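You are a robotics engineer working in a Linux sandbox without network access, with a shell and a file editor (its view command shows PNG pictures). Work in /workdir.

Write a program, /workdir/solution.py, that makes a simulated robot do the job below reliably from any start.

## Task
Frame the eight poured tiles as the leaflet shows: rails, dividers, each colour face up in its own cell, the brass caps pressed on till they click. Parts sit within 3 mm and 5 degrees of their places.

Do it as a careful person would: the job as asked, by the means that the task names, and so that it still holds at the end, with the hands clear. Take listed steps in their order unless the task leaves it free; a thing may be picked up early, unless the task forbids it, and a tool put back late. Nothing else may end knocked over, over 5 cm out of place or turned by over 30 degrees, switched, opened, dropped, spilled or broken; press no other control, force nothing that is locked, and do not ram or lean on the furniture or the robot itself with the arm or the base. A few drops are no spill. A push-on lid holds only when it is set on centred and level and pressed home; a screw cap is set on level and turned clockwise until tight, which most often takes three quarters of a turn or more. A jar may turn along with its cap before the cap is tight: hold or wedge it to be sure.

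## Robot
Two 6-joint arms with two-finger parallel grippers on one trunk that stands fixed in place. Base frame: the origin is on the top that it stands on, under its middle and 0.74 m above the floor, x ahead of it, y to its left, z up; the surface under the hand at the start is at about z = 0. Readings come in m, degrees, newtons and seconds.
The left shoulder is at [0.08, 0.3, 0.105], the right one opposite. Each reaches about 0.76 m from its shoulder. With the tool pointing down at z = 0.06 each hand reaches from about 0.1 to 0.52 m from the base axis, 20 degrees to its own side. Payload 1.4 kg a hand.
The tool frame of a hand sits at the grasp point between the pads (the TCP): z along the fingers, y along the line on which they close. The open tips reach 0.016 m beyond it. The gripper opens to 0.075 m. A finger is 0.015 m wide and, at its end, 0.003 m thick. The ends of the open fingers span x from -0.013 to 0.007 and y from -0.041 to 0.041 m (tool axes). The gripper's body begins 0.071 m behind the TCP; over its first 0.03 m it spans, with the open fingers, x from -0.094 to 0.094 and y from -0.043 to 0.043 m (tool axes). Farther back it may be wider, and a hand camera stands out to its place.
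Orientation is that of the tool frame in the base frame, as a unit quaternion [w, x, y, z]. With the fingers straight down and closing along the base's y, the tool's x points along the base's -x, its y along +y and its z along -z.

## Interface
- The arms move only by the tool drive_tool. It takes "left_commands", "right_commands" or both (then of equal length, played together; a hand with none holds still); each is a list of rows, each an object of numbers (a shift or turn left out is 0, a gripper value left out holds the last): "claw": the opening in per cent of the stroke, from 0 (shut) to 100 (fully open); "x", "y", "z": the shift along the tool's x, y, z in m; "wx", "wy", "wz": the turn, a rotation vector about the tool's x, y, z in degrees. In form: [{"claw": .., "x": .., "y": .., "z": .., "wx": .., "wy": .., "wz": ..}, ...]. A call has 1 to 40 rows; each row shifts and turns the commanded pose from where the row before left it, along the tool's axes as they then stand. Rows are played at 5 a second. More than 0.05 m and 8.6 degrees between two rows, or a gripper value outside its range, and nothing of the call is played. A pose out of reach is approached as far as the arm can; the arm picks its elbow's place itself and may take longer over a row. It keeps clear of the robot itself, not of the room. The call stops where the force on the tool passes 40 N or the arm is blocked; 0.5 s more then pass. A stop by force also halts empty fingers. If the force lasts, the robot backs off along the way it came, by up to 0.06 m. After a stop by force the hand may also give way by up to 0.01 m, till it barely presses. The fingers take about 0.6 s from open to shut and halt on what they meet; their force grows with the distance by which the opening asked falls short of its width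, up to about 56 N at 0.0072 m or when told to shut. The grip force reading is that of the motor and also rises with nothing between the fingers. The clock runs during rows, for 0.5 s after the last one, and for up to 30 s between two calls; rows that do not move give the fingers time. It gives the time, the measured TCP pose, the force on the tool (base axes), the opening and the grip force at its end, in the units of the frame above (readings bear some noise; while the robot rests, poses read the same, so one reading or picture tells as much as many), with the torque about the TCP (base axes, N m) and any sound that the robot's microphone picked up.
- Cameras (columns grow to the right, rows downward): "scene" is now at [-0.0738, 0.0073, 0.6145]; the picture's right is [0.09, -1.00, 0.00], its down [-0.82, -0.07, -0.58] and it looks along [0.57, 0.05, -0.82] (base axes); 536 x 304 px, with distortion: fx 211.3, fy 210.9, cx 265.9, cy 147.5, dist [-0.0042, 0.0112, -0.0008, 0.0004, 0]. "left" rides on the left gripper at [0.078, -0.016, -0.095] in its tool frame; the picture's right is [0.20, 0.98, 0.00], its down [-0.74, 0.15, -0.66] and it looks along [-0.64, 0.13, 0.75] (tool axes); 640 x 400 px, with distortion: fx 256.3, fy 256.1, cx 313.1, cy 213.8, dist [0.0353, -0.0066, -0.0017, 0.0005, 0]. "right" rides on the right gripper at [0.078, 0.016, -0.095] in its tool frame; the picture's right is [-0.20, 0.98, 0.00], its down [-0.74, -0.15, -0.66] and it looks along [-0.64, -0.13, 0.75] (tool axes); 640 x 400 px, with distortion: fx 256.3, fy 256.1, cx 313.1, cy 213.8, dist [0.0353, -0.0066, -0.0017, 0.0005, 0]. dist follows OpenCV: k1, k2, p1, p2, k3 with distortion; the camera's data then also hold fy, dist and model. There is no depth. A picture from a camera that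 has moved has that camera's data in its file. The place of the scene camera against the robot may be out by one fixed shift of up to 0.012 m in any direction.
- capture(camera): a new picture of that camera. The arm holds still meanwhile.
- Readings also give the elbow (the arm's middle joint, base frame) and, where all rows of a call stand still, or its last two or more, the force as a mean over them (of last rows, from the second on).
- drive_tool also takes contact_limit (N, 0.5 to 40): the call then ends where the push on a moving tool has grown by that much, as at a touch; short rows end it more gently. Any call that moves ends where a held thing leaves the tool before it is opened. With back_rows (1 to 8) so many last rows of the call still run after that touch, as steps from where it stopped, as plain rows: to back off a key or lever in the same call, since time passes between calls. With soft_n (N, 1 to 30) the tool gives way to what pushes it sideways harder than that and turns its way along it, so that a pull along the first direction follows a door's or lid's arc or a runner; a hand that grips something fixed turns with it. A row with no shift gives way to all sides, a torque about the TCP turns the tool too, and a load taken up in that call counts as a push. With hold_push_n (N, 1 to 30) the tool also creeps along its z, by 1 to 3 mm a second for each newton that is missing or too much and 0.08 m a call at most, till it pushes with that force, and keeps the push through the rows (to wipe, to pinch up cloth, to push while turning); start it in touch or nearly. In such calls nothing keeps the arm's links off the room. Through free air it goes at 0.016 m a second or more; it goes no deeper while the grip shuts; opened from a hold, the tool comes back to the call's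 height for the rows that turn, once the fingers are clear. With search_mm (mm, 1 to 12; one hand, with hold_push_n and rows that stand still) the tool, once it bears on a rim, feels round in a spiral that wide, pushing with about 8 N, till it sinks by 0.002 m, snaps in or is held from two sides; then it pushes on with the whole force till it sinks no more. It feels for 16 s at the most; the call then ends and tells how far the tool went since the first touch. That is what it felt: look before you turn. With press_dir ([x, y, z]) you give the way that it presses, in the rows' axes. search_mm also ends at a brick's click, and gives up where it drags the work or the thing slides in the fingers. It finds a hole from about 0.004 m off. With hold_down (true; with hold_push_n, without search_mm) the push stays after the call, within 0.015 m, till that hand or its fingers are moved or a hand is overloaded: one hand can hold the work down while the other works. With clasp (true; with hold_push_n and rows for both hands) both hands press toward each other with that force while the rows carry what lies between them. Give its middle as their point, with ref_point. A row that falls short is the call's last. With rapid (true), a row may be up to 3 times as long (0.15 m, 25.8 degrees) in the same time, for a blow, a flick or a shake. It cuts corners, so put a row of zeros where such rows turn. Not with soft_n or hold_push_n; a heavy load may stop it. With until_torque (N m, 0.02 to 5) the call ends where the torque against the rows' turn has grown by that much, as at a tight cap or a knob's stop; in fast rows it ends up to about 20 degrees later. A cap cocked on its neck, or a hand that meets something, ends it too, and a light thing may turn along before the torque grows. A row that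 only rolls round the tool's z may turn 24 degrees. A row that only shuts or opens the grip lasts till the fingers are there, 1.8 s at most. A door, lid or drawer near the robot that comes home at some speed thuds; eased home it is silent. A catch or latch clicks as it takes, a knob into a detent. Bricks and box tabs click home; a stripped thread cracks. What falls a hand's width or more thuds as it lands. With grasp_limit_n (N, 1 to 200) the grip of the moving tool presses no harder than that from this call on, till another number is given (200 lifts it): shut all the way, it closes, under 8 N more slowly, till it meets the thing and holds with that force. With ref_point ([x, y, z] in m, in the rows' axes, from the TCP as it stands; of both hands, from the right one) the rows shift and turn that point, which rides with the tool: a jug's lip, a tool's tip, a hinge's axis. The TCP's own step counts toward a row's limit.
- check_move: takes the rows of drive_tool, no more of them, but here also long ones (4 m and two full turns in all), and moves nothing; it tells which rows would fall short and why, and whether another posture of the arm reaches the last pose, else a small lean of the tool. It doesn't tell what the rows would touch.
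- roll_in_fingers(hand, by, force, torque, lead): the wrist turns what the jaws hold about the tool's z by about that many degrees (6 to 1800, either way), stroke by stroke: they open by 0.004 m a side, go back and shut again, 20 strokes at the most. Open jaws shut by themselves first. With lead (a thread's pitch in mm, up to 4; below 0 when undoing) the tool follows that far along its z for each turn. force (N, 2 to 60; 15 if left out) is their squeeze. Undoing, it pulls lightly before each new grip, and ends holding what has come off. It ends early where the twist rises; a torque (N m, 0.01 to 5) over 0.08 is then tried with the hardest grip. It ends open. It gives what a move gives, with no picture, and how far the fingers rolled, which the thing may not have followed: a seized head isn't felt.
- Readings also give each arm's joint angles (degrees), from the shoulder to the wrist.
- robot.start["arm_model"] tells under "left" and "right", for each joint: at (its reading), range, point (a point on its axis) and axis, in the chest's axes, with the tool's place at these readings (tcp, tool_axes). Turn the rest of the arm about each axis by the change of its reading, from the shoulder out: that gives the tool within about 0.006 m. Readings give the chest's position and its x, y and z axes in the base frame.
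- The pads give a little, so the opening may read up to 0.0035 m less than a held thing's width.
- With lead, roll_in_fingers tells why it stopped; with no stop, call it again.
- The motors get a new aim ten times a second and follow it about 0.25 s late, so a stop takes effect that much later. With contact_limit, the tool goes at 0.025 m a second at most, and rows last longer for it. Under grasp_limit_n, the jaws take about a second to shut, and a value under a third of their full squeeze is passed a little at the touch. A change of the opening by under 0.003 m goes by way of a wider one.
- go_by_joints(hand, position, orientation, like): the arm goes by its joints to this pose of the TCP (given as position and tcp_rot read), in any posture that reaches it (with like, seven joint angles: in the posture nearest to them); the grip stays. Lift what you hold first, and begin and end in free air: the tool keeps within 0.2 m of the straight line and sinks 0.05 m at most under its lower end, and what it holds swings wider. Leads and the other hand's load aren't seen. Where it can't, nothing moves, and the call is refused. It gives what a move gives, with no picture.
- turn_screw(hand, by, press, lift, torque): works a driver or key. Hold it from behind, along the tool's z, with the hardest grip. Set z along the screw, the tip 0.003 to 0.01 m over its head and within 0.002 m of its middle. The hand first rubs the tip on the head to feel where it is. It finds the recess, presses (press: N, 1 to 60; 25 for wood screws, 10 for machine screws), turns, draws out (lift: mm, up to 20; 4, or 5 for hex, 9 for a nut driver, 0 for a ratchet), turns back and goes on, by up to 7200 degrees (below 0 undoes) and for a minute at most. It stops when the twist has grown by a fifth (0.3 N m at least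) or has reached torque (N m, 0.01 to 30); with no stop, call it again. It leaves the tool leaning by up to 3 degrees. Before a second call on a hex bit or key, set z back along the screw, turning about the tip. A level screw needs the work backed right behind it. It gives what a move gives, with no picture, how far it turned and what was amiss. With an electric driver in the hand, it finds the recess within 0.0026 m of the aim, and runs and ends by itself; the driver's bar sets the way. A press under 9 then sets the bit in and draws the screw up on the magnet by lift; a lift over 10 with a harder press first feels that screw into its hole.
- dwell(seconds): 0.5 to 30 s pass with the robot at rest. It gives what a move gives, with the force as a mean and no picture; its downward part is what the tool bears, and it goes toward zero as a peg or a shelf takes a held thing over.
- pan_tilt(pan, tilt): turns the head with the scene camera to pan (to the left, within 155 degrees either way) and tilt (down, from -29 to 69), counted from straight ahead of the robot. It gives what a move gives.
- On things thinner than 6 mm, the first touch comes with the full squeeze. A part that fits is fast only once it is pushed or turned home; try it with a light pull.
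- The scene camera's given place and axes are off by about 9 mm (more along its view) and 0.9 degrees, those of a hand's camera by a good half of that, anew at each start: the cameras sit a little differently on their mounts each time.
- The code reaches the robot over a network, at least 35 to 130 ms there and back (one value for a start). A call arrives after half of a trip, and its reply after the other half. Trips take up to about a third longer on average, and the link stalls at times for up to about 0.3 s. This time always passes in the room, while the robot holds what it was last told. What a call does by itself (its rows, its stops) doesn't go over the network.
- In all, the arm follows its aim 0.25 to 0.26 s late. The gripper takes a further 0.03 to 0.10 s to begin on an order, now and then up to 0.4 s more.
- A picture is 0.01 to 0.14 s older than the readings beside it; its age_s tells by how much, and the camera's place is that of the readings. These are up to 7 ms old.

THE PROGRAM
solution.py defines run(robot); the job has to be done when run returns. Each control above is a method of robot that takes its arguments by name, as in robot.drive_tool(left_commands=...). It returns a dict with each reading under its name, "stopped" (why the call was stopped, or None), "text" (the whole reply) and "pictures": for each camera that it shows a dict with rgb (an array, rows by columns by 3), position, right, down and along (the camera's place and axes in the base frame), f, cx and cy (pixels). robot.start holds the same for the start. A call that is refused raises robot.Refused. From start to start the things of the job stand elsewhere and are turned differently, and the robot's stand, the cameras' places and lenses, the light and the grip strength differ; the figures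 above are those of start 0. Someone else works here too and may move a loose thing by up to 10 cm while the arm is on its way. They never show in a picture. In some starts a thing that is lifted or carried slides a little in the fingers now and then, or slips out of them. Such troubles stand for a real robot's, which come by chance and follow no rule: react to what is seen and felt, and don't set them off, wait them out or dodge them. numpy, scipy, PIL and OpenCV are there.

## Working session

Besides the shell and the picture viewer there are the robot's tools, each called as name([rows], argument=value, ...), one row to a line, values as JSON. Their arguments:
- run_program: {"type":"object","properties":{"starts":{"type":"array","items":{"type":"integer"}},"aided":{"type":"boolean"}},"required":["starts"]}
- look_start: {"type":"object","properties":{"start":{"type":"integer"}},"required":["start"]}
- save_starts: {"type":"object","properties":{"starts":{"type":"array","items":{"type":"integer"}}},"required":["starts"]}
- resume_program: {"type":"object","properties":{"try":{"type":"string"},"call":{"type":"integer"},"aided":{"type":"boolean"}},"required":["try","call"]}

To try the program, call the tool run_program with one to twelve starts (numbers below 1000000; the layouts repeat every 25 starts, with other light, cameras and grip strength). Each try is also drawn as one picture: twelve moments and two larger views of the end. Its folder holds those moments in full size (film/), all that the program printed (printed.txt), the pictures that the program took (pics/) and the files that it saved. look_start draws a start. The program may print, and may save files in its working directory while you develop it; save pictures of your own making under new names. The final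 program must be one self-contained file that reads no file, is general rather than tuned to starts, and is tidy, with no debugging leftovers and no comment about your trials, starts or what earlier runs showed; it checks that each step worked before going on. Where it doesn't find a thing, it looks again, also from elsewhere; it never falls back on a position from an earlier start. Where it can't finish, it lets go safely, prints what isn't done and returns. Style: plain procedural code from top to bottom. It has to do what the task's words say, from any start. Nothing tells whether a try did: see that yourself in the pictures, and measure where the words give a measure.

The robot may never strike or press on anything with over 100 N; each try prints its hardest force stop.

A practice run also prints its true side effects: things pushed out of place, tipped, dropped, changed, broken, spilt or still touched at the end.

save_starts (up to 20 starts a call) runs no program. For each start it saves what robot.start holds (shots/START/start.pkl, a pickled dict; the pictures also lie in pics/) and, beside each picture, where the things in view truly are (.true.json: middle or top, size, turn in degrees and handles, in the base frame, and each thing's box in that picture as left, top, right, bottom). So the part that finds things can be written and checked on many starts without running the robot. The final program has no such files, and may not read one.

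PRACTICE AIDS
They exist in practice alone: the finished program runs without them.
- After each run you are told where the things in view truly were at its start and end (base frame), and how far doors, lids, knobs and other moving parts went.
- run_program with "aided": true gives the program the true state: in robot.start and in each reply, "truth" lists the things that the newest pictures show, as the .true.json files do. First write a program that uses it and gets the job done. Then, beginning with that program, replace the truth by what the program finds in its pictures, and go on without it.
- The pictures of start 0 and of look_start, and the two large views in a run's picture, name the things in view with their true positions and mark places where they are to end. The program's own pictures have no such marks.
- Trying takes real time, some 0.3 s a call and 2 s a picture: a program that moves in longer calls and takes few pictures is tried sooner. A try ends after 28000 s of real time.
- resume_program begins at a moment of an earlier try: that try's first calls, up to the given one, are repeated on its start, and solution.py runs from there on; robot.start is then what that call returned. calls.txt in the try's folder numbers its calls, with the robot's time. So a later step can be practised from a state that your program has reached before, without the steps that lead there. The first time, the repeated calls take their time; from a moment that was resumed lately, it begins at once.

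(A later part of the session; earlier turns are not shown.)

```bash
cd /workdir; cat src/p1_math.py src/p2_shapes.py
```

```text
"""Frames eight poured tiles with a two-armed robot.

One Kalman filter holds the poses of all parts and the errors of both arms. Every picture corrects it by
fitting the edges of the known shapes. Parts are picked and set in the leaflet's order, and each step is
checked in a picture. Lengths are in metres unless they are multiplied by MM.
"""
import itertools

import cv2
import numpy as np
from scipy.spatial import ConvexHull
from scipy.spatial.transform import Rotation

MM = 0.001
DEG = np.pi / 180
HANDS = ("left", "right")
X, Y, Z = np.eye(3)
DOWN = np.diag([-1.0, 1.0, -1.0])


class Failed(Exception):
    """A step did not work."""


# ---------------------------------------------------------------- poses (all take stacks as well)

def skew(v):
    return np.cross(np.eye(3), np.asarray(v, float)[..., None, :])


def turn(vector):
    """Rotation matrix of a rotation vector."""
    k = skew(vector)
    angle = np.linalg.norm(vector, axis=-1)[..., None, None]
    return np.eye(3) + np.sinc(angle / np.pi) * k + 0.5 * np.sinc(angle / (2 * np.pi)) ** 2 * k @ k


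def turn_vector(matrix):
    return Rotation.from_matrix(matrix.reshape(-1, 3, 3)).as_rotvec().reshape(matrix.shape[:-1])


def pose(place=(0, 0, 0), axes=np.eye(3)):
    result = np.zeros(np.broadcast_shapes(np.shape(place)[:-1], axes.shape[:-2]) + (4, 4))
    result[..., :3, :3], result[..., :3, 3], result[..., 3, 3] = axes, place, 1
    return result


def flat_pose(x, y, z, yaw):
    return pose((x, y, z), turn(Z * yaw))


def yaw_of(frame):
    return np.arctan2(frame[..., 1, 0], frame[..., 0, 0])


def inverse(frame):
    axes = np.swapaxes(frame[..., :3, :3], -1, -2)
    return pose(-(axes @ frame[..., :3, 3:])[..., 0], axes)


def apply(frame, points):
    return points @ np.swapaxes(frame[..., :3, :3], -1, -2) + frame[..., None, :3, 3]


def shifted(frame, shift):
    return pose(shift) @ frame


def step(six):
    """Pose of a small shift and rotation vector."""
    return pose(six[..., :3], turn(six[..., 3:]))


def gap(start, goal):
    """Shift and rotation vector from one pose to another, in the outer frame's axes."""
    spin = turn_vector(goal[..., :3, :3] @ np.swapaxes(start[..., :3, :3], -1, -2))
    return np.concatenate([goal[..., :3, 3] - start[..., :3, 3], spin], -1)


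def moved(frame, six):
    return pose(frame[..., :3, 3] + six[..., :3], turn(six[..., 3:]) @ frame[..., :3, :3])


def carry_over(frame):
    """Matrix that takes a small step in a frame to the same step in the outer frame."""
    axes = frame[:3, :3]
    return np.block([[axes, skew(frame[:3, 3]) @ axes], [np.zeros((3, 3)), axes]])


def squared_up(axes):
    return Rotation.from_matrix(np.array(axes, float)).as_matrix()


def ramp(value, low, high):
    return np.clip((value - low) / (high - low), 0, 1)


def spread(shift, angle):
    """Six standard deviations from millimetres and degrees."""
    return np.r_[np.broadcast_to(shift, 3) * MM, np.broadcast_to(angle, 3) * DEG]


def is_near(one, other, shift, angle):
    """Whether two poses are within so many millimetres and degrees along each axis."""
    return (np.abs(gap(one, other)) < spread(shift, angle)).all(-1)


# ---------------------------------------------------------------- arms

JOINTS = [0, 1, 3, 4, 5, 6]
LINK_MASSES = np.array([0.1, 1.4, 1.0, 0.45, 0.4, 0.7])
# An arm that is stretched farther reads its own friction as a large force.
LEAST_ELBOW = 30 * DEG
# An arm's errors: joint offsets, sag of four joints, the base, the tool, and a rest that varies with place.
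REST_SPREAD = spread((0.8, 0.8, 1.0), 0.15)
ERROR_SPREAD = np.r_[[2.5 * DEG] * 6, [0.3 * DEG] * 4, spread((12, 12, 8), 1.0), spread(4, 1.0), REST_SPREAD]


def make_arm(start, hand):
    model = start["arm_model"][hand]
    chest = np.array(start["chest position"])
    axes = np.array(model["axis"])[JOINTS]
    return {
        "hand": hand,
        "at": np.radians(model["at"])[JOINTS],
        "range": np.radians(model["range"])[JOINTS],
        "points": np.array(model["point"])[JOINTS] + chest,
        "axes": axes / np.linalg.norm(axes, axis=1, keepdims=True),
        "tool": pose(model["tcp"] + chest, squared_up(np.transpose(model["tool_axes"]))),
        "errors": np.zeros(len(ERROR_SPREAD)),
        "awkward": [],
    }


def chain(arm, joints):
    """The tool's pose as read, and each joint's point and axis."""
    turns = turn(arm["axes"] * (joints - arm["at"])[..., None])
    links = pose(arm["points"] - (turns @ arm["points"][..., None])[..., 0], turns)
    for i in range(1, 6):
        links[..., i, :, :] = links[..., i - 1, :, :] @ links[..., i, :, :]
    points = (links[..., :3, :3] @ arm["points"][..., None])[..., 0] + links[..., :3, 3]
    return links[..., 5, :, :] @ arm["tool"], points, (links[..., :3, :3] @ arm["axes"][..., None])[..., 0]


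def jacobian(tool, points, axes):
    return np.swapaxes(np.concatenate([np.cross(axes, tool[..., None, :3, 3] - points), axes], -1), -1, -2)


def gravity_torques(tool, points, axes):
    middles = (points[..., 1:4, :] + points[..., 2:5, :]) / 2
    centres = np.concatenate([points[..., 1:2, :], middles, points[..., 5:, :],
                              apply(tool, np.array([[-0.043, 0, -0.09]]))], -2)
    moments = np.cumsum((centres * LINK_MASSES[:, None])[..., ::-1, :], -2)[..., ::-1, :]
    levers = moments - points * np.cumsum(LINK_MASSES[::-1])[::-1, None]
    return (np.cross(levers, -9.81 * Z) * axes).sum(-1)


def true_chain(arm, joints):
    """Like chain, but the tool is where the estimated errors put it."""
    errors = arm["errors"]
    bent = joints + errors[:6]
    bent[..., 1:5] += errors[6:10] * gravity_torques(*chain(arm, joints))[..., 1:5]
    tool, points, axes = chain(arm, bent)
    base = step(errors[10:16])
    return moved(base @ tool @ step(errors[16:22]), errors[22:]), apply(base, points), axes @ base[:3, :3].T


def error_effects(arm, joints):
    """Step of the tool, in its own axes, for each of the arm's errors."""
    tool, points, axes = true_chain(arm, joints)
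    local = carry_over(pose(axes=tool[:3, :3].T))
    swing = local @ jacobian(tool, points, axes)
    sag = (swing * gravity_torques(tool, points, axes))[:, 1:5]
    return np.hstack([swing, sag, carry_over(inverse(tool)), np.eye(6), local])


def first_guess(arm, goal):
    wrist = apply(goal, np.array([[-0.043, 0, -0.131]]))[..., 0, :] - arm["points"][0]
    bearing = np.arctan2(wrist[..., 1], wrist[..., 0])
    roll = (bearing - np.arctan2(-goal[..., 0, 1], goal[..., 1, 1]) + np.pi) % (2 * np.pi) - np.pi
    joints = np.zeros(bearing.shape + (6,)) + (0, 0.6, 1.2, 1.0, np.pi / 2, 0)
    joints[..., 0], joints[..., 5] = bearing * np.sign(arm["axes"][0, 2]), -roll
    return joints


def solve(arm, goal, guess=None, model=true_chain):
    """Joint angles for a tool pose, and the angle that is left to the nearest limit (below 0: no way)."""
    joints = first_guess(arm, goal) if guess is None else np.zeros(goal.shape[:-2] + (6,)) + guess
    weights = np.array([1, 1, 1, 0.2, 0.2, 0.2])
    for _ in range(12):
        state = model(arm, joints)
        miss = gap(state[0], goal) * weights
        if np.abs(miss).max() < 2e-5:
            break
        slope = np.swapaxes(jacobian(*state), -1, -2) * weights
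        change = np.linalg.solve(slope @ np.swapaxes(slope, -1, -2) + 1e-5 * np.eye(6), slope @ miss[..., None])
        joints = joints + change[..., 0] / np.maximum(1, 2 * np.abs(change).max(-2))
    room = np.minimum(joints - arm["range"][:, 0], arm["range"][:, 1] - joints).min(-1)
    room = np.minimum(room, (joints[..., 2] - LEAST_ELBOW) / 3)
    return joints, np.where(np.abs(miss).max(-1) < 5e-4, room, -1.0)


# ---------------------------------------------------------------- shapes (in millimetres)

# Colours as they look once the picture is scaled so that the table has its own colour.
TABLE = np.array([205.0, 180.0, 135.0])
COLOURS = {
    "grey": (120, 122, 121), "wood": (240, 220, 155), "peg": (190, 130, 72), "brown": (108, 82, 62),
    "white": (250, 250, 238), "brass": (190, 140, 30), "black": (45, 42, 38),
    "teal": (47, 170, 174), "gold": (238, 175, 62), "cream": (252, 242, 195), "green": (136, 212, 47),
    "blue": (70, 90, 182), "purple": (108, 58, 145), "pink": (255, 130, 178), "red": (212, 56, 53),
}
SIDE_LIGHT = np.array([0.55, 0.49, 0.42])
TILES = ("teal", "gold", "cream", "green", "blue", "purple", "pink", "red")
SIZES = {"nest": (182, 310, 11.4), "board": (160, 288, 8), "long rail": (288, 22, 12), "short rail": (160, 22, 12),
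         "cap": (16, 16, 13), "long divider": (243, 12, 10), "short divider": (115, 12, 10)}
SIZES.update({colour: (50, 50, 20) for colour in TILES})
HALF = {kind: np.array(size) * MM / 2 for kind, size in SIZES.items()}
BOARD_TOP = 13 * MM
TILE_BEVEL = 0.8
# Pixels by which light and blur may make a whole body look fatter or thinner.
GROWTH = 0.6


def solid(corners, colour, side_light=SIDE_LIGHT):
    """A convex solid with its faces, their colours, and sample points along its edges."""
    corners = np.array(corners, float) * MM
    planes = ConvexHull(corners).equations
    planes = planes[np.unique(np.round(planes, 5) + 0.0, axis=0, return_index=True)[1]]
    lies_on = np.abs(corners @ planes[:, :3].T + planes[:, 3]) < 1e-7
    edges = []
    for i, j in itertools.combinations(range(len(corners)), 2):
        faces = planes[lies_on[i] & lies_on[j], :3]
        if len(faces) >= 2:
            span = corners[j] - corners[i]
            count = max(1, round(np.linalg.norm(span) / (1.5 * MM)))
            edges += [np.r_[corners[i] + span * (k + 0.5) / count, span / count, faces[0], faces[1]]
                      for k in range(count)]
    colours = np.where(planes[:, 2:3] > 0.5, 1.0, side_light) * COLOURS[colour]
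    return {"corners": corners, "planes": planes, "edges": np.array(edges), "colours": colours}


def block(colour, xs, ys, zs, side_light=SIDE_LIGHT):
    return solid(list(itertools.product(xs, ys, zs)), colour, side_light)


def turned(colour, x, y, rings):
    angles = np.arange(12) * np.pi / 6
    return solid([(x + 1.02 * r * np.cos(a), y + 1.02 * r * np.sin(a), z) for r, z in rings for a in angles], colour)


def finger(side, pad, shift=0.0):
    """The solids of one finger, from its tip up, grown by pad."""
    rings = [[(x, side * (y + shift), z) for x in (7 + pad, back - pad) for y in (inner - pad, outer + pad)]
             for z, back, inner, outer in ((16 + pad, -5.5, 0.4, 3.1), (-10.2, -27.5, 1, 7.6),
                                           (-46.1, -61.9, 3.9, 22.5), (-62.6, -98.5, 5.4, 51))]
    return [solid(lower + upper, "black") for lower, upper in zip(rings, rings[1:])]


def make_shapes():
    rounded = [np.multiply(signs, np.array([25, 25, 10]) - TILE_BEVEL * (1 - axis))
               for signs in itertools.product((-1, 1), repeat=3) for axis in (X, Y, Z)]
    shapes = {colour: [solid(rounded, colour)] for colour in TILES}
    walls = [((-90.9, -80.7), (-155.1, 155.1)), ((80.7, 90.9), (30, 155.1)), ((80.7, 90.9), (-155.1, -30)),
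             ((-80.7, 80.7), (144.7, 155.1)), ((-80.7, 80.7), (-155.1, -144.7))]
    shapes["nest"] = [block("grey", xs, ys, (-5.7, 5.7)) for xs, ys in walls]
    shapes["nest"] += [block("black", (-80.7, 80.7), (-144.7, 144.7), (-5.7, -0.7)),
                       block("grey", (80.7, 90.9), (-30, 30), (-5.7, -0.7))]
    shapes["board"] = [block("wood", (-80, 80), (-144, 144), (-4, 4), 0.45 * SIDE_LIGHT),
                       block("brass", (80, 103), (-12, 12), (-4, -2))]
    shapes["board"] += [turned("peg", x, y, ((3.9, 4), (3.9, 22.5), (3, 24))) for x in (-69, 69) for y in (-133, 133)]
    shapes["long rail"] = [block("brown", (-144, 144), (-11, 11), (-6, 0)),
                           block("brown", (-121.5, 121.5), (-11, 11), (0, 6))]
    shapes["short rail"] = [block("brown", (-57.5, 57.5), (-11, 11), (-6, 0)),
                            block("brown", (-80, 80), (-11, 11), (0, 6))]
    shapes["long divider"] = [block("white", (-121.5, 121.5), (-6, 6), (-5, 0))]
    shapes["long divider"] += [block("white", (x - 25.5, x + 25.5), (-6, 6), (0, 5)) for x in (-96, -32, 32, 96)]
    shapes["short divider"] = [block("white", (-57.5, 57.5), (-6, 6), (0, 5))]
    shapes["short divider"] += [block("white", (x - 25.5, x + 25.5), (-6, 6), (-5, 0)) for x in (-32, 32)]
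    shapes["cap"] = [turned("brass", 0, 0, ((8, -6.5), (8, 2.5), (6, 5.3), (2.5, 6.5)))]
    return shapes


SHAPES = make_shapes()
FINGER_MASKS = {side: finger(side, 0.8) for side in (-1, 1)}
PALM_MASK = [block("black", (-95, 9), (-90, 90), (-100, -64.5))]


# ---------------------------------------------------------------- pictures

def to_pixels(view, rays):
    k1, k2, p1, p2, k3 = view["dist"]
    x, y = rays[..., 0], rays[..., 1]
    square = np.minimum(x * x + y * y, 4)
    scale = 1 + square * (k1 + square * (k2 + square * k3))
    return np.stack([view["f"] * (x * scale + 2 * p1 * x * y + p2 * (square + 2 * x * x)) + view["cx"],
                     view["fy"] * (y * scale + p1 * (square + 2 * y * y) + 2 * p2 * x * y) + view["cy"]], -1)


def to_rays(view, pixels):
    lens = np.array([[view["f"], 0, view["cx"]], [0, view["fy"], view["cy"]], [0, 0, 1]])
    return cv2.undistortPoints(np.array(pixels, float).reshape(-1, 1, 2), lens, np.array(view["dist"])).reshape(-1, 2)


def project(view, points):
    """Pixels of points in the camera's frame; those behind it land far outside the picture."""
    depth = points[..., 2:]
    return np.where(depth > 0.01, to_pixels(view, points[..., :2] / np.maximum(depth, 0.01)), -1e4)


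def sample(image, pixels, outside=cv2.BORDER_CONSTANT):
    pixels = pixels.astype(np.float32)
    return cv2.remap(image, pixels[..., 0], pixels[..., 1], cv2.INTER_LINEAR, borderMode=outside)


def cast(rays, bodies):
    """Depth, colour and body number along camera rays.

    A body is (solids, pose in the camera, use). Its use is true if its edges are to be matched, False if it is
    only background, and None if it masks the picture.
    """
    rays = np.c_[rays, np.ones(len(rays))].astype(np.float32)
    depth, colour, owner = np.full(len(rays), 9.0), np.tile(TABLE, (len(rays), 1)), np.full(len(rays), -1)
    for number, (solids, frame, _) in enumerate(bodies):
        for part in solids:
            corners = apply(frame, part["corners"])
            if corners[:, 2].min() > 0.01:
                flat = corners[:, :2] / corners[:, 2:]
                (left, top), (right, bottom) = flat.min(0), flat.max(0)
                near = np.flatnonzero((rays[:, 0] > left) & (rays[:, 0] < right)
                                      & (rays[:, 1] > top) & (rays[:, 1] < bottom))
            else:
                near = np.arange(len(rays) * (corners[:, 2].max() > 0.01))
            normals = part["planes"][:, :3] @ frame[:3, :3].T
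            heights = part["planes"][:, 3] - normals @ frame[:3, 3]
            front = heights > 0
            if not len(near) or not front.any():
                continue
            nearness = (normals / -heights[:, None]).astype(np.float32) @ rays[near].T
            face, entry = nearness[front].argmin(0), nearness[front].min(0)
            hit = entry > np.maximum(nearness[~front].max(0), 1 / depth[near])
            depth[near[hit]], owner[near[hit]] = 1 / entry[hit], number
            colour[near[hit]] = part["colours"][front][face[hit]]
    return depth, colour, owner


def edge_samples(view, bodies, spacing):
    """Visible points on the bodies' edges: place in the camera's frame, normal in the picture, body number."""
    height, width = view["image"].shape[:2]
    found = [np.zeros((0, 6))]
    for number, (solids, frame, use) in enumerate(bodies):
        if not use:
            continue
        edges = np.vstack([part["edges"] for part in solids])
        points, spans = apply(frame, edges[:, :3]), edges[:, 3:6] @ frame[:3, :3].T
        eye = inverse(frame)[:3, 3] - edges[:, :3]
        first, second = (eye * edges[:, 6:9]).sum(1) > 0, (eye * edges[:, 9:]).sum(1) > 0
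        depth = np.maximum(points[:, 2:], 0.01)
        along = (spans[:, :2] - points[:, :2] / depth * spans[:, 2:]) / depth
        length = np.linalg.norm(along, axis=1) + 1e-12
        pixels = project(view, points)
        keep = (first != second) | first & ((edges[:, 6:9] * edges[:, 9:]).sum(1) < 0.75)
        keep &= (points[:, 2] > 0.03) & (pixels > 3).all(1) & (pixels < (width - 4, height - 4)).all(1)
        keep &= np.arange(len(edges)) * 0.618034 % 1 < length * view["f"] / spacing
        found.append(np.c_[points, -along[:, 1] / length, along[:, 0] / length, np.full(len(edges), number)][keep])
    found = np.vstack(found)
    return found[cast(found[:, :2] / found[:, 2:3], bodies)[0] > found[:, 2] - 0.4 * MM]


def match_edges(view, bodies, reach, scale):
    """Edge samples (with the way out of their body), how many pixels off each is found, and how alike it looks.

    The hand's shadow changes colours, so close to it a lone edge may also match any sharp edge, as second best.
    """
    samples = edge_samples(view, bodies, (3 if view["camera"] == "scene" else 5) * scale)
    rays, normals = samples[:, :2] / samples[:, 2:3], samples[:, 3:5] * scale / view["f"]
    half, span = 5, int(np.ceil(reach / scale)) + 1
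    across = np.arange(-half, half)[:, None] + 0.5
    _, colours, owners = cast((rays[:, None] + across * normals[:, None]).reshape(-1, 2), bodies)
    steps = np.diff(colours.reshape(-1, 2 * half, 3), axis=1)
    masks, owners = np.array([use is None for _, _, use in bodies] + [False]), owners.reshape(-1, 2 * half)
    samples = np.c_[samples, (owners[:, [0, -1]] == samples[:, 5:]) @ (1, -1)]
    heights = np.linalg.norm(steps, axis=2)
    lone = ((heights[:, 1:-1] > 20).sum(1) == 1) & (samples[:, 2] < 0.2)
    keep = (heights[:, half - 1] > 20) & ~masks[owners].any(1)
    if not keep.any():
        return samples[keep], np.zeros(0), np.zeros(0)
    samples, rays, normals = samples[keep], rays[keep], normals[keep]
    taps = np.arange(1 - half, half)
    blur = np.exp(-0.5 * ((taps[:, None] - taps) / 1.1) ** 2) / (1.1 * 2.5066)
    wanted, plain, window = blur @ steps[keep], blur[half - 1], np.exp(-0.5 * (taps / 3) ** 2)

    image = view["image"] if scale == 1 else cv2.GaussianBlur(view["image"], (0, 0), 0.6 * scale)
    lines = rays[:, None] + (np.arange(-half - span, half + span)[:, None] + 0.5) * normals[:, None]
    sideways = (normals[:, ::-1] * (-1.2, 1.2))[:, None]
    profile = sum(sample(image, to_pixels(view, lines + k * sideways), cv2.BORDER_REPLICATE) for k in (-1, 0, 1)) / 3
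    seen = np.lib.stride_tricks.sliding_window_view(np.diff(profile, axis=1), len(taps), axis=1)
    seen_power = np.einsum("nsci,i->ns", seen * seen, window) + 1e-3
    wanted_power, plain_power = np.einsum("nic,i->n", wanted * wanted, window)[:, None], plain ** 2 @ window
    cross, sharp = np.einsum("nsci,nic->ns", seen, wanted * window[:, None]), np.linalg.norm(seen @ (plain * window), axis=2)
    likeness = np.hstack([
        cross / (2 * np.sqrt(seen_power * wanted_power)) + cross / (seen_power + wanted_power),
        0.75 * sharp / np.sqrt(seen_power * plain_power) * ramp(sharp / plain_power, 6, 22) * lone[keep, None]])
    cross, offsets = np.hstack([cross, sharp]), np.tile(np.arange(-span, span + 1), 2)
    peaks = (cross >= np.roll(cross, 1, 1)) & (cross >= np.roll(cross, -1, 1)) & (np.abs(offsets) < span)
    likeness = np.where(peaks, likeness, -1)
    best, rows = (likeness - 0.15 * (offsets / span) ** 2).argmax(1), np.arange(len(samples))
    before, peak, after = cross[rows, best - 1], cross[rows, best], cross[rows, best + 1]
    fraction = np.clip(0.5 * (before - after) / np.minimum(before - 2 * peak + after, -1e-6), -0.5, 0.5)
    return samples, (offsets[best] + fraction) * scale, likeness[rows, best]


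def edge_slopes(view, samples, frame):
    """Pixels that each sample moves for a small step of its body in the body's own axes."""
    rays = samples[:, :2] / samples[:, 2:3]
    slopes = np.c_[samples[:, 3:5], -(samples[:, 3:5] * rays).sum(1)] * view["f"] / samples[:, 2:3] @ frame[:3, :3]
    return np.c_[slopes, np.cross(apply(inverse(frame), samples[:, :3]), slopes)]


def weigh(samples, slopes, likeness, misses, scale):
    """Weighted slopes for a fit that lets each body grow or shrink a little."""
    weights = np.clip((likeness - 0.35) / 0.4, 0, 1) / (1.5 * scale * (1 + misses ** 2)) ** 2
    growth = (samples[:, 5] == np.unique(samples[:, 5])[:, None]) * samples[:, 6]
    weighted = slopes.T * weights
    return weighted - weighted @ growth.T / (growth ** 2 @ weights + GROWTH ** -2) @ (growth * weights)


def given_pose(picture):
    return pose(picture["position"], squared_up(np.transpose([picture["right"], picture["down"], picture["along"]])))


def tolerances(view, samples):
    """Pixels by which each edge sample may be off and still agree."""
    return 1 + 0.4 * MM * view["f"] / samples[:, 2]


def fit_alone(view, solids, frame, others, doubt, stages):
    """Fits one body with the camera fixed. Gives its pose, its edge samples and the share of them that agree."""
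    firmness, offset = np.linalg.inv(doubt), np.zeros(6)
    others = [(shape, place, None if use is None else False) for shape, place, use in others]
    for reach, scale in stages:
        samples, misses, likeness = match_edges(view, [(solids, frame @ step(offset), True)] + others, reach, scale)
        slopes, change = edge_slopes(view, samples, frame @ step(offset)), np.zeros(6)
        for width in np.geomspace(reach, 0.5 * scale + 0.1 * reach, 8):
            weighted = weigh(samples, slopes, likeness, (misses - slopes @ change) / (width * tolerances(view, samples)), scale)
            change = np.linalg.solve(weighted @ slopes + firmness, weighted @ misses - firmness @ offset)
        offset = offset + change
    agree = (likeness > 0.45) & (np.abs(misses - slopes @ change) < tolerances(view, samples))
    return frame @ step(offset), len(agree), agree.sum() / max(len(agree), 1)


def find_mount(view, nominal, opening):
    """The camera's pose in the tool's frame, from the outline of the open fingers; None if they are not seen."""
    tips = [part for side in (-1, 1) for part in finger(side, 0, opening / MM / 2)[:2]]
    outline = np.zeros(view["image"].shape[:2], np.uint8)
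    for part in tips:
        pixels = project(view, apply(inverse(nominal), part["corners"]))
        cv2.fillConvexPoly(outline, cv2.convexHull(pixels.astype(np.int32)), 1)
    dark = (view["image"].max(2) < 85) & (np.ptp(view["image"], axis=2) < 30)
    overlap = cv2.matchTemplate(dark[110:290, 130:500].astype(np.float32) - 0.5,
                                outline[150:250, 170:460].astype(np.float32) - 0.5, cv2.TM_CCORR)
    row, column = np.unravel_index(overlap.argmax(), overlap.shape)
    tool = shifted(inverse(nominal), np.array([column - 40, row - 40, 0]) * 0.12 / view["f"])
    for stages in (((16, 2), (10, 2)), ((6, 1), (3, 1), (2, 1))):
        palm = PALM_MASK, tool @ pose(Z * 0.0195), None
        tool, count, share = fit_alone(view, tips, tool, [palm], np.diag(spread(8, 0.3) ** 2), stages)
    return inverse(tool) if count > 30 and share > 0.7 else None
```

```bash
cd /workdir; cat src/p3_filter.py
```

```text
# ---------------------------------------------------------------- the filter

KINDS = ["nest", "board"] + ["long rail"] * 2 + ["short rail"] * 2 + ["cap"] * 4 + ["long divider"]
KINDS += ["short divider"] * 3 + list(TILES)
VIEW_SPREAD = spread(0.12, 0.05)
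BOARD_PLAY = spread((0.45, 0.45, 0.05), (0.02, 0.02, 0.15))
UNSEEN = {"samples": 0, "agreement": 0.0, "worse half": 0.0, "ends": 0.0}
world = {}


def set_up(robot):
    """Everything that the program knows lives in world; each arm, thing and the head own a slot in the filter."""
    start = robot.start
    world.update(robot=robot, reply=start, clicks=0, random=np.random.default_rng(0), head={"errors": np.zeros(6)},
                 bare=np.zeros(MAP_SIZE, np.uint8), room=np.full(MAP_SIZE, -1.0))
    world["things"] = [dict(UNSEEN, kind=kind, state="lost", pose=np.eye(4)) for kind in KINDS]
    world["nest"], world["board"] = world["things"][:2]
    for hand in HANDS:
        arm = world[hand] = make_arm(start, hand)
        arm["joints"] = arm["aim"] = arm["rest joints"] = arm["at"]
        arm["nominal mount"] = arm["mount"] = inverse(arm["tool"]) @ given_pose(start["pictures"][hand])
    spreads = []
    for owner, own in [(world[hand], ERROR_SPREAD) for hand in HANDS] + [(world["head"], spread(7, 0.6))] + [
            (thing, spread(1, 1)) for thing in world["things"]]:
        owner["slot"] = np.arange(len(own)) + len(spreads)
        spreads += list(own)
    world["doubt"] = np.diag(np.square(spreads))


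def forget(slot, spreads):
    world["doubt"][slot, :] = world["doubt"][:, slot] = 0
    loosen(slot, spreads)


def loosen(slot, spreads):
    world["doubt"][slot, slot] += spreads ** 2


def grip_doubt(thing, spreads):
    """Doubt of a held thing that may have moved by so much about the point where it is pinched, in the tool's axes."""
    link = carry_over(inverse(thing["pose"]) @ pose(Z * 0.011))
    return link * spreads ** 2 @ link.T


def loosen_grip(thing, spreads):
    world["doubt"][np.ix_(thing["slot"], thing["slot"])] += grip_doubt(thing, spreads)


def lay(thing, frame, shift=4.0, angle=4.0):
    """Notes that a thing lies flat at about this pose."""
    thing.update(state="loose", pose=flat_pose(*frame[:3, 3], yaw_of(frame)))
    forget(thing["slot"], spread((shift, shift, 0.05), (0.03, 0.03, angle)))


def tie(thing, frame, anchor, spreads):
    """Notes that a thing sits at this pose on another, give or take so much."""
    thing.update(state="set", pose=anchor["pose"] @ frame)
    link, doubt = carry_over(inverse(frame)), world["doubt"]
    doubt[thing["slot"]] = link @ doubt[anchor["slot"]]
    doubt[:, thing["slot"]] = doubt[:, anchor["slot"]] @ link.T
    loosen(thing["slot"], spreads)


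def jolt_board():
    """The board may have moved within the little play of its nest, and what is set on it moves along."""
    board, links = world["board"], np.zeros((len(world["doubt"]), 6))
    for thing in world["things"][1:]:
        if thing["state"] == "set":
            links[thing["slot"]] = carry_over(inverse(thing["pose"]) @ board["pose"]) * (1, 1, 0, 0, 0, 1)
            loosen(thing["slot"], spread((0.2, 0.2, 0), (0, 0, 0.1)) * (thing is not board))
    shift_estimate(0.4 * links @ gap(np.eye(4), inverse(board["pose"]) @ world["nest"]["pose"]))
    kept = np.eye(len(links))
    kept[:, board["slot"]] -= 0.4 * links
    world["doubt"] = kept @ world["doubt"] @ kept.T + 0.64 * links * BOARD_PLAY ** 2 @ links.T


def shift_estimate(change):
    for owner in (world["left"], world["right"], world["head"]):
        owner["errors"] = owner["errors"] + change[owner["slot"]]
    for thing in world["things"]:
        thing["pose"] = thing["pose"] @ step(change[thing["slot"]])


def age_rest(arm, joints):
    """The part of an arm's error that varies with place is forgotten as the arm travels."""
    way = gap(chain(arm, arm["rest joints"])[0], chain(arm, joints)[0])
    kept = np.exp(-np.linalg.norm(way / spread(150, 45)) - 0.02)
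    rest = arm["slot"][-6:]
    arm["errors"] = np.r_[arm["errors"][:-6], arm["errors"][-6:] * kept]
    arm["rest joints"] = joints
    world["doubt"][rest, :] *= kept
    world["doubt"][:, rest] *= kept
    loosen(rest, REST_SPREAD * np.sqrt(1 - kept ** 2))
    loosen(arm["slot"], ERROR_SPREAD * 0.004)


def camera_pose(view):
    if view["camera"] == "scene":
        return view["given"] @ step(world["head"]["errors"])
    arm = world[view["camera"]]
    return true_chain(arm, view["joints"])[0] @ arm["mount"]


def camera_effects(view):
    """Step of the camera, in its own axes, for each number in the filter."""
    effects = np.zeros((6, len(world["doubt"])))
    if view["camera"] == "scene":
        effects[:, world["head"]["slot"]] = np.eye(6)
    else:
        arm = world[view["camera"]]
        effects[:, arm["slot"]] = carry_over(inverse(arm["mount"])) @ error_effects(arm, view["joints"])
    return effects


def hand_masks(view):
    if view["camera"] == "scene":
        return []
    tool = inverse(world[view["camera"]]["mount"])
    return [(FINGER_MASKS[side], tool @ pose(Y * side * view["opening"] / 2), None) for side in (-1, 1)] + [
        (PALM_MASK, tool, None)]


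def bodies_in(view):
    """What should show in a view. The pose of a held thing is kept in the frame of its tool."""
    outer, bodies = inverse(camera_pose(view)), []
    for thing in world["things"]:
        if thing["state"] == view["camera"]:
            bodies.append((SHAPES[thing["kind"]], inverse(world[thing["state"]]["mount"]) @ thing["pose"], thing))
        elif thing["state"] in ("loose", "set"):
            frame = outer @ thing["pose"]
            reach = 0.7 if view["camera"] != "scene" else 2
            if -0.1 < frame[2, 3] and np.linalg.norm(frame[:3, 3]) < reach:
                bodies.append((SHAPES[thing["kind"]], frame, thing))
    return bodies + hand_masks(view)


def tint(colours):
    """Colours in a space where distance tells how unlike they are."""
    logs = np.log(np.asarray(colours, np.float32) + 15)
    return logs @ np.array([[0.23, 2, 0], [0.23, -2, 2], [0.23, 0, -2]], np.float32)


def aim_roughly(view):
    """Searches the camera poses that the filter allows for the one whose colours agree best with the picture."""
    height, width = view["image"].shape[:2]
    grid = np.stack(np.meshgrid(np.arange(0, width, 4), np.arange(0, height, 4)), -1)
    rays, bodies = to_rays(view, grid), bodies_in(view)
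    depth, colours, owners = cast(rays, bodies)
    riding = np.array([use is None or use["state"] in HANDS for _, _, use in bodies] + [False])[owners]
    telling = (owners >= 0) & ~riding & (np.linalg.norm(tint(colours) - tint(TABLE), axis=1) > 0.35)
    chosen = world["random"].permutation(np.flatnonzero(telling))[:500]
    effects = camera_effects(view)
    allowed = effects @ world["doubt"] @ effects.T
    if len(chosen) < 20:
        return np.zeros(len(world["doubt"]))
    points, wanted = np.c_[rays[chosen], np.ones(len(chosen))] * depth[chosen, None], tint(colours[chosen])
    image = tint(cv2.GaussianBlur(view["image"], (0, 0), 1.5))
    image[cv2.resize(riding.reshape(grid.shape[:2]).astype(np.uint8), (width, height)) > 0] = 0
    mean, cloud = np.zeros(6), allowed * 1.5
    for _ in range(10):
        tries = world["random"].multivariate_normal(mean, cloud, 500, method="cholesky")
        seen = sample(image, project(view, apply(inverse(step(tries)), points)))
        best = tries[np.argsort(-np.exp(-((seen - wanted) ** 2).sum(-1) / 0.15).sum(1))[:35]]
        mean, cloud = best.mean(0), np.cov(best.T) * 1.2 + cloud * 0.15
    return world["doubt"] @ effects.T @ np.linalg.solve(allowed, mean)


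def fit_edges(view, change, things):
    """Moves the estimate till the edges of these things meet. Notes how well each agrees, and gives the new doubt."""
    doubt, effects, wanted = world["doubt"], camera_effects(view), [id(thing) for thing in things]
    shift_estimate(change)
    for thing in world["things"]:
        thing.update(UNSEEN)
    for reach, scale in stages_for(view):
        bodies = [(shape, frame, use and id(use) in wanted and use) for shape, frame, use in bodies_in(view)]
        samples, misses, likeness = match_edges(view, bodies, reach, scale)
        numbers = np.unique(samples[:, 5]).astype(int)
        if not len(numbers):
            return doubt
        links, slopes = np.zeros((len(numbers), 6, len(doubt))), np.zeros((len(samples), len(numbers), 6))
        members = samples[:, 5] == numbers[:, None]
        for i, number in enumerate(numbers):
            _, frame, thing = bodies[number]
            links[i] = -carry_over(inverse(frame)) @ effects * (thing["state"] not in HANDS)
            links[i, :, thing["slot"]] += np.eye(6)
            slopes[members[i], i] = edge_slopes(view, samples[members[i]], frame)
        crosswise = np.abs(slopes.sum(1)[:, 0]) > 0.4 * np.linalg.norm(slopes.sum(1)[:, :3], axis=1)
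        links, slopes = links.reshape(-1, len(doubt)), slopes.reshape(len(samples), -1)
        allowed = links @ doubt @ links.T + np.diag(np.tile(VIEW_SPREAD, len(numbers)) ** 2)
        whole, left = misses + slopes @ (links @ change), misses
        sizes, trusted = tolerances(view, samples), np.ones(len(samples), bool)
        for width in np.geomspace(reach, 0.5 * scale + 0.1 * reach, 8):
            weighted = weigh(samples, slopes, likeness * trusted, left / (width * sizes), scale)
            blend = np.linalg.inv(np.eye(len(allowed)) + weighted @ slopes @ allowed)
            pull = blend @ weighted @ whole
            left = whole - slopes @ (allowed @ pull)
            agreeing = (likeness > 0.45) & (np.abs(left) < sizes)
            shares = (members & agreeing).sum(1) / members.sum(1)
            trusted = (shares > 0.4) @ members if reach <= 3 and width < 1.2 else trusted
        shift_estimate(doubt @ (links.T @ pull) - change)
        change = doubt @ (links.T @ pull)
    for number, own in zip(numbers, members):
        ahead = apply(inverse(bodies[number][1]), samples[:, :3])[:, 0] > 0
        *halves, ends = [(agreeing[own & part].sum() + 2) / ((own & part).sum() + 3) for part in (ahead, ~ahead, crosswise)]
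        bodies[number][2].update({"samples": own.sum(), "agreement": agreeing[own].mean(), "worse half": min(halves),
                                  "ends": ends})
    gain = links @ doubt
    doubt = doubt - gain.T @ blend @ weighted @ slopes @ gain
    return (doubt + doubt.T) / 2


def stages_for(view):
    """How far to seek edges, and how much to blur, in pixels, from coarse to fine."""
    return ((5, 1), (3, 1)) if view["camera"] == "scene" else ((16, 3), (10, 2), (5, 1), (3, 1))


def may_be_hidden(view, thing):
    """Whether something tall may stand between a hand's camera and a distant loose thing."""
    if view["camera"] == "scene" or thing["state"] != "loose":
        return False
    sight = np.linspace(camera_pose(view)[:3, 3], thing["pose"][:3, 3], 20)
    return np.linalg.norm(sight[-1] - sight[0]) > 0.22 and tall_distance(sight).min() < 0


def study(view):
    """Corrects the filter with a picture. Tells whether the picture could be matched with what is known."""
    owners = [world["left"], world["right"], world["head"]] + world["things"]
    before = [dict(owner) for owner in owners]
    things = [thing for thing in world["things"] if not may_be_hidden(view, thing)]
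    effects, doubt = camera_effects(view), world["doubt"]
    blur = np.sqrt(np.diag(effects @ doubt @ effects.T) @ [25, 25, 10, 1, 1, 0.5]) * view["f"]
    for attempt in range(int(blur > 8), 3):
        new_doubt = fit_edges(view, aim_roughly(view) if attempt else np.zeros(len(doubt)), things)
        marks = np.array([(thing["samples"], thing["agreement"]) for thing in things if thing["state"] not in HANDS])
        view["agreement"] = marks.prod(1).sum() / max(marks[:, 0].sum(), 1)
        if view["agreement"] > 0.55 or marks[:, 0].sum() < 15 and not attempt:
            world["doubt"] = new_doubt
            return True
        for owner, old in zip(owners, before):
            owner.update(old)
    world["doubt"] = fit_edges(view, np.zeros(len(doubt)), [thing for thing in things if thing["state"] in HANDS])
    return False


def refit(view, thing, doubt, tries):
    """Seeks a thing within this doubt from many starts, and moves it if it clearly fits better there."""
    outer = inverse(world[thing["state"]]["mount"] if thing["state"] in HANDS else camera_pose(view))
    shape, others = SHAPES[thing["kind"]], [body for body in bodies_in(view) if body[2] is not thing]
    shifts = world["random"].multivariate_normal(np.zeros(6), doubt, tries, method="cholesky")
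    starts = outer @ thing["pose"] @ step(shifts)
    for stages, kept in ((((9, 1), (4, 1)), 4), (((6, 1), (3, 1), (3, 1)), 1)):
        fits = [fit_alone(view, shape, start, others, doubt / 6, stages) for start in starts]
        fits.sort(key=lambda fit: -fit[1] * fit[2] / (fit[1] + 3))
        starts = [fit[0] for fit in fits[:kept]]
    if fits[0][2] > max(thing["agreement"] + 0.18, 0.5):
        thing["pose"] = inverse(outer) @ fits[0][0]
        forget(thing["slot"], spread(0.05, 0.05))
        world["doubt"][np.ix_(thing["slot"], thing["slot"])] += doubt / 16
        study(view)


def evenly_lit(view):
    """The picture, scaled smoothly so that the table and the board have their own colours all over it."""
    image = view["rgb"].astype(np.float32)
    height, width = image.shape[:2]
    x, y = np.meshgrid(np.linspace(-1, 1, width), np.linspace(-height / width, height / width, height))
    terms = np.dstack([np.ones_like(x), x, y, x * x, x * y, y * y])
    rays = to_rays(view, np.stack(np.meshgrid(np.arange(0, width, 6), np.arange(0, height, 6)), -1))
    _, colours, owners = cast(rays, bodies_in(view))
    camera = camera_pose(view)
    ways = np.c_[rays, np.ones(len(rays))] @ camera[:3, :3].T
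    ground = camera[:2, 3] + ways[:, :2] * camera[2, 3] / np.maximum(-ways[:, 2:], 1e-3)
    table = (np.abs(ground - (0.35, world["nest"]["pose"][1, 3])) < (0.35, 0.5)).all(1)
    table &= (room_at(ground) > 0) | (not world["bare"].any())
    plain = (owners < 0) & table | (colours == COLOURS["wood"]).all(1)
    some = image[::6, ::6].reshape(-1, 3)
    ratios = np.log((some + 1) / colours)
    plain &= (np.ptp(ratios, axis=1) < 0.3) & (ratios.mean(1) > -0.7)
    if plain.sum() < 40:
        return image
    ratios, rows = ratios[plain], terms[::6, ::6].reshape(-1, 6)[plain]
    field = np.vstack([np.median(ratios, axis=0), np.zeros((5, 3))])
    for scatter in (0.2, 0.15, 0.1, 0.07, 0.07):
        weighted = rows.T / (1 + ((ratios - rows @ field) ** 2).sum(1) / scatter ** 2) ** 2
        field = np.linalg.solve(weighted @ rows + np.diag([0, 1, 1, 2, 2, 2]), weighted @ ratios)
    light = terms @ field
    bounded = np.clip(light.mean(2, keepdims=True), *np.percentile((rows @ field).mean(1), (1, 99)))
    return image / np.exp(bounded + np.median(rows @ field - (rows @ field).mean(1, keepdims=True), axis=0)).astype(np.float32)


def make_view(camera, picture):
    view = dict(picture, camera=camera, given=given_pose(picture))
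    if camera != "scene":
        arm = world[camera]
        view["opening"] = world["reply"][camera + "_opening"]
        view["joints"] = solve(arm, view["given"] @ inverse(arm["nominal mount"]), arm["joints"], chain)[0]
        age_rest(arm, view["joints"])
    view["image"] = evenly_lit(view)
    view["clear"] = clear_of_arms(view) if camera == "scene" else np.ones(view["image"].shape[:2], np.uint8)
    return view
```

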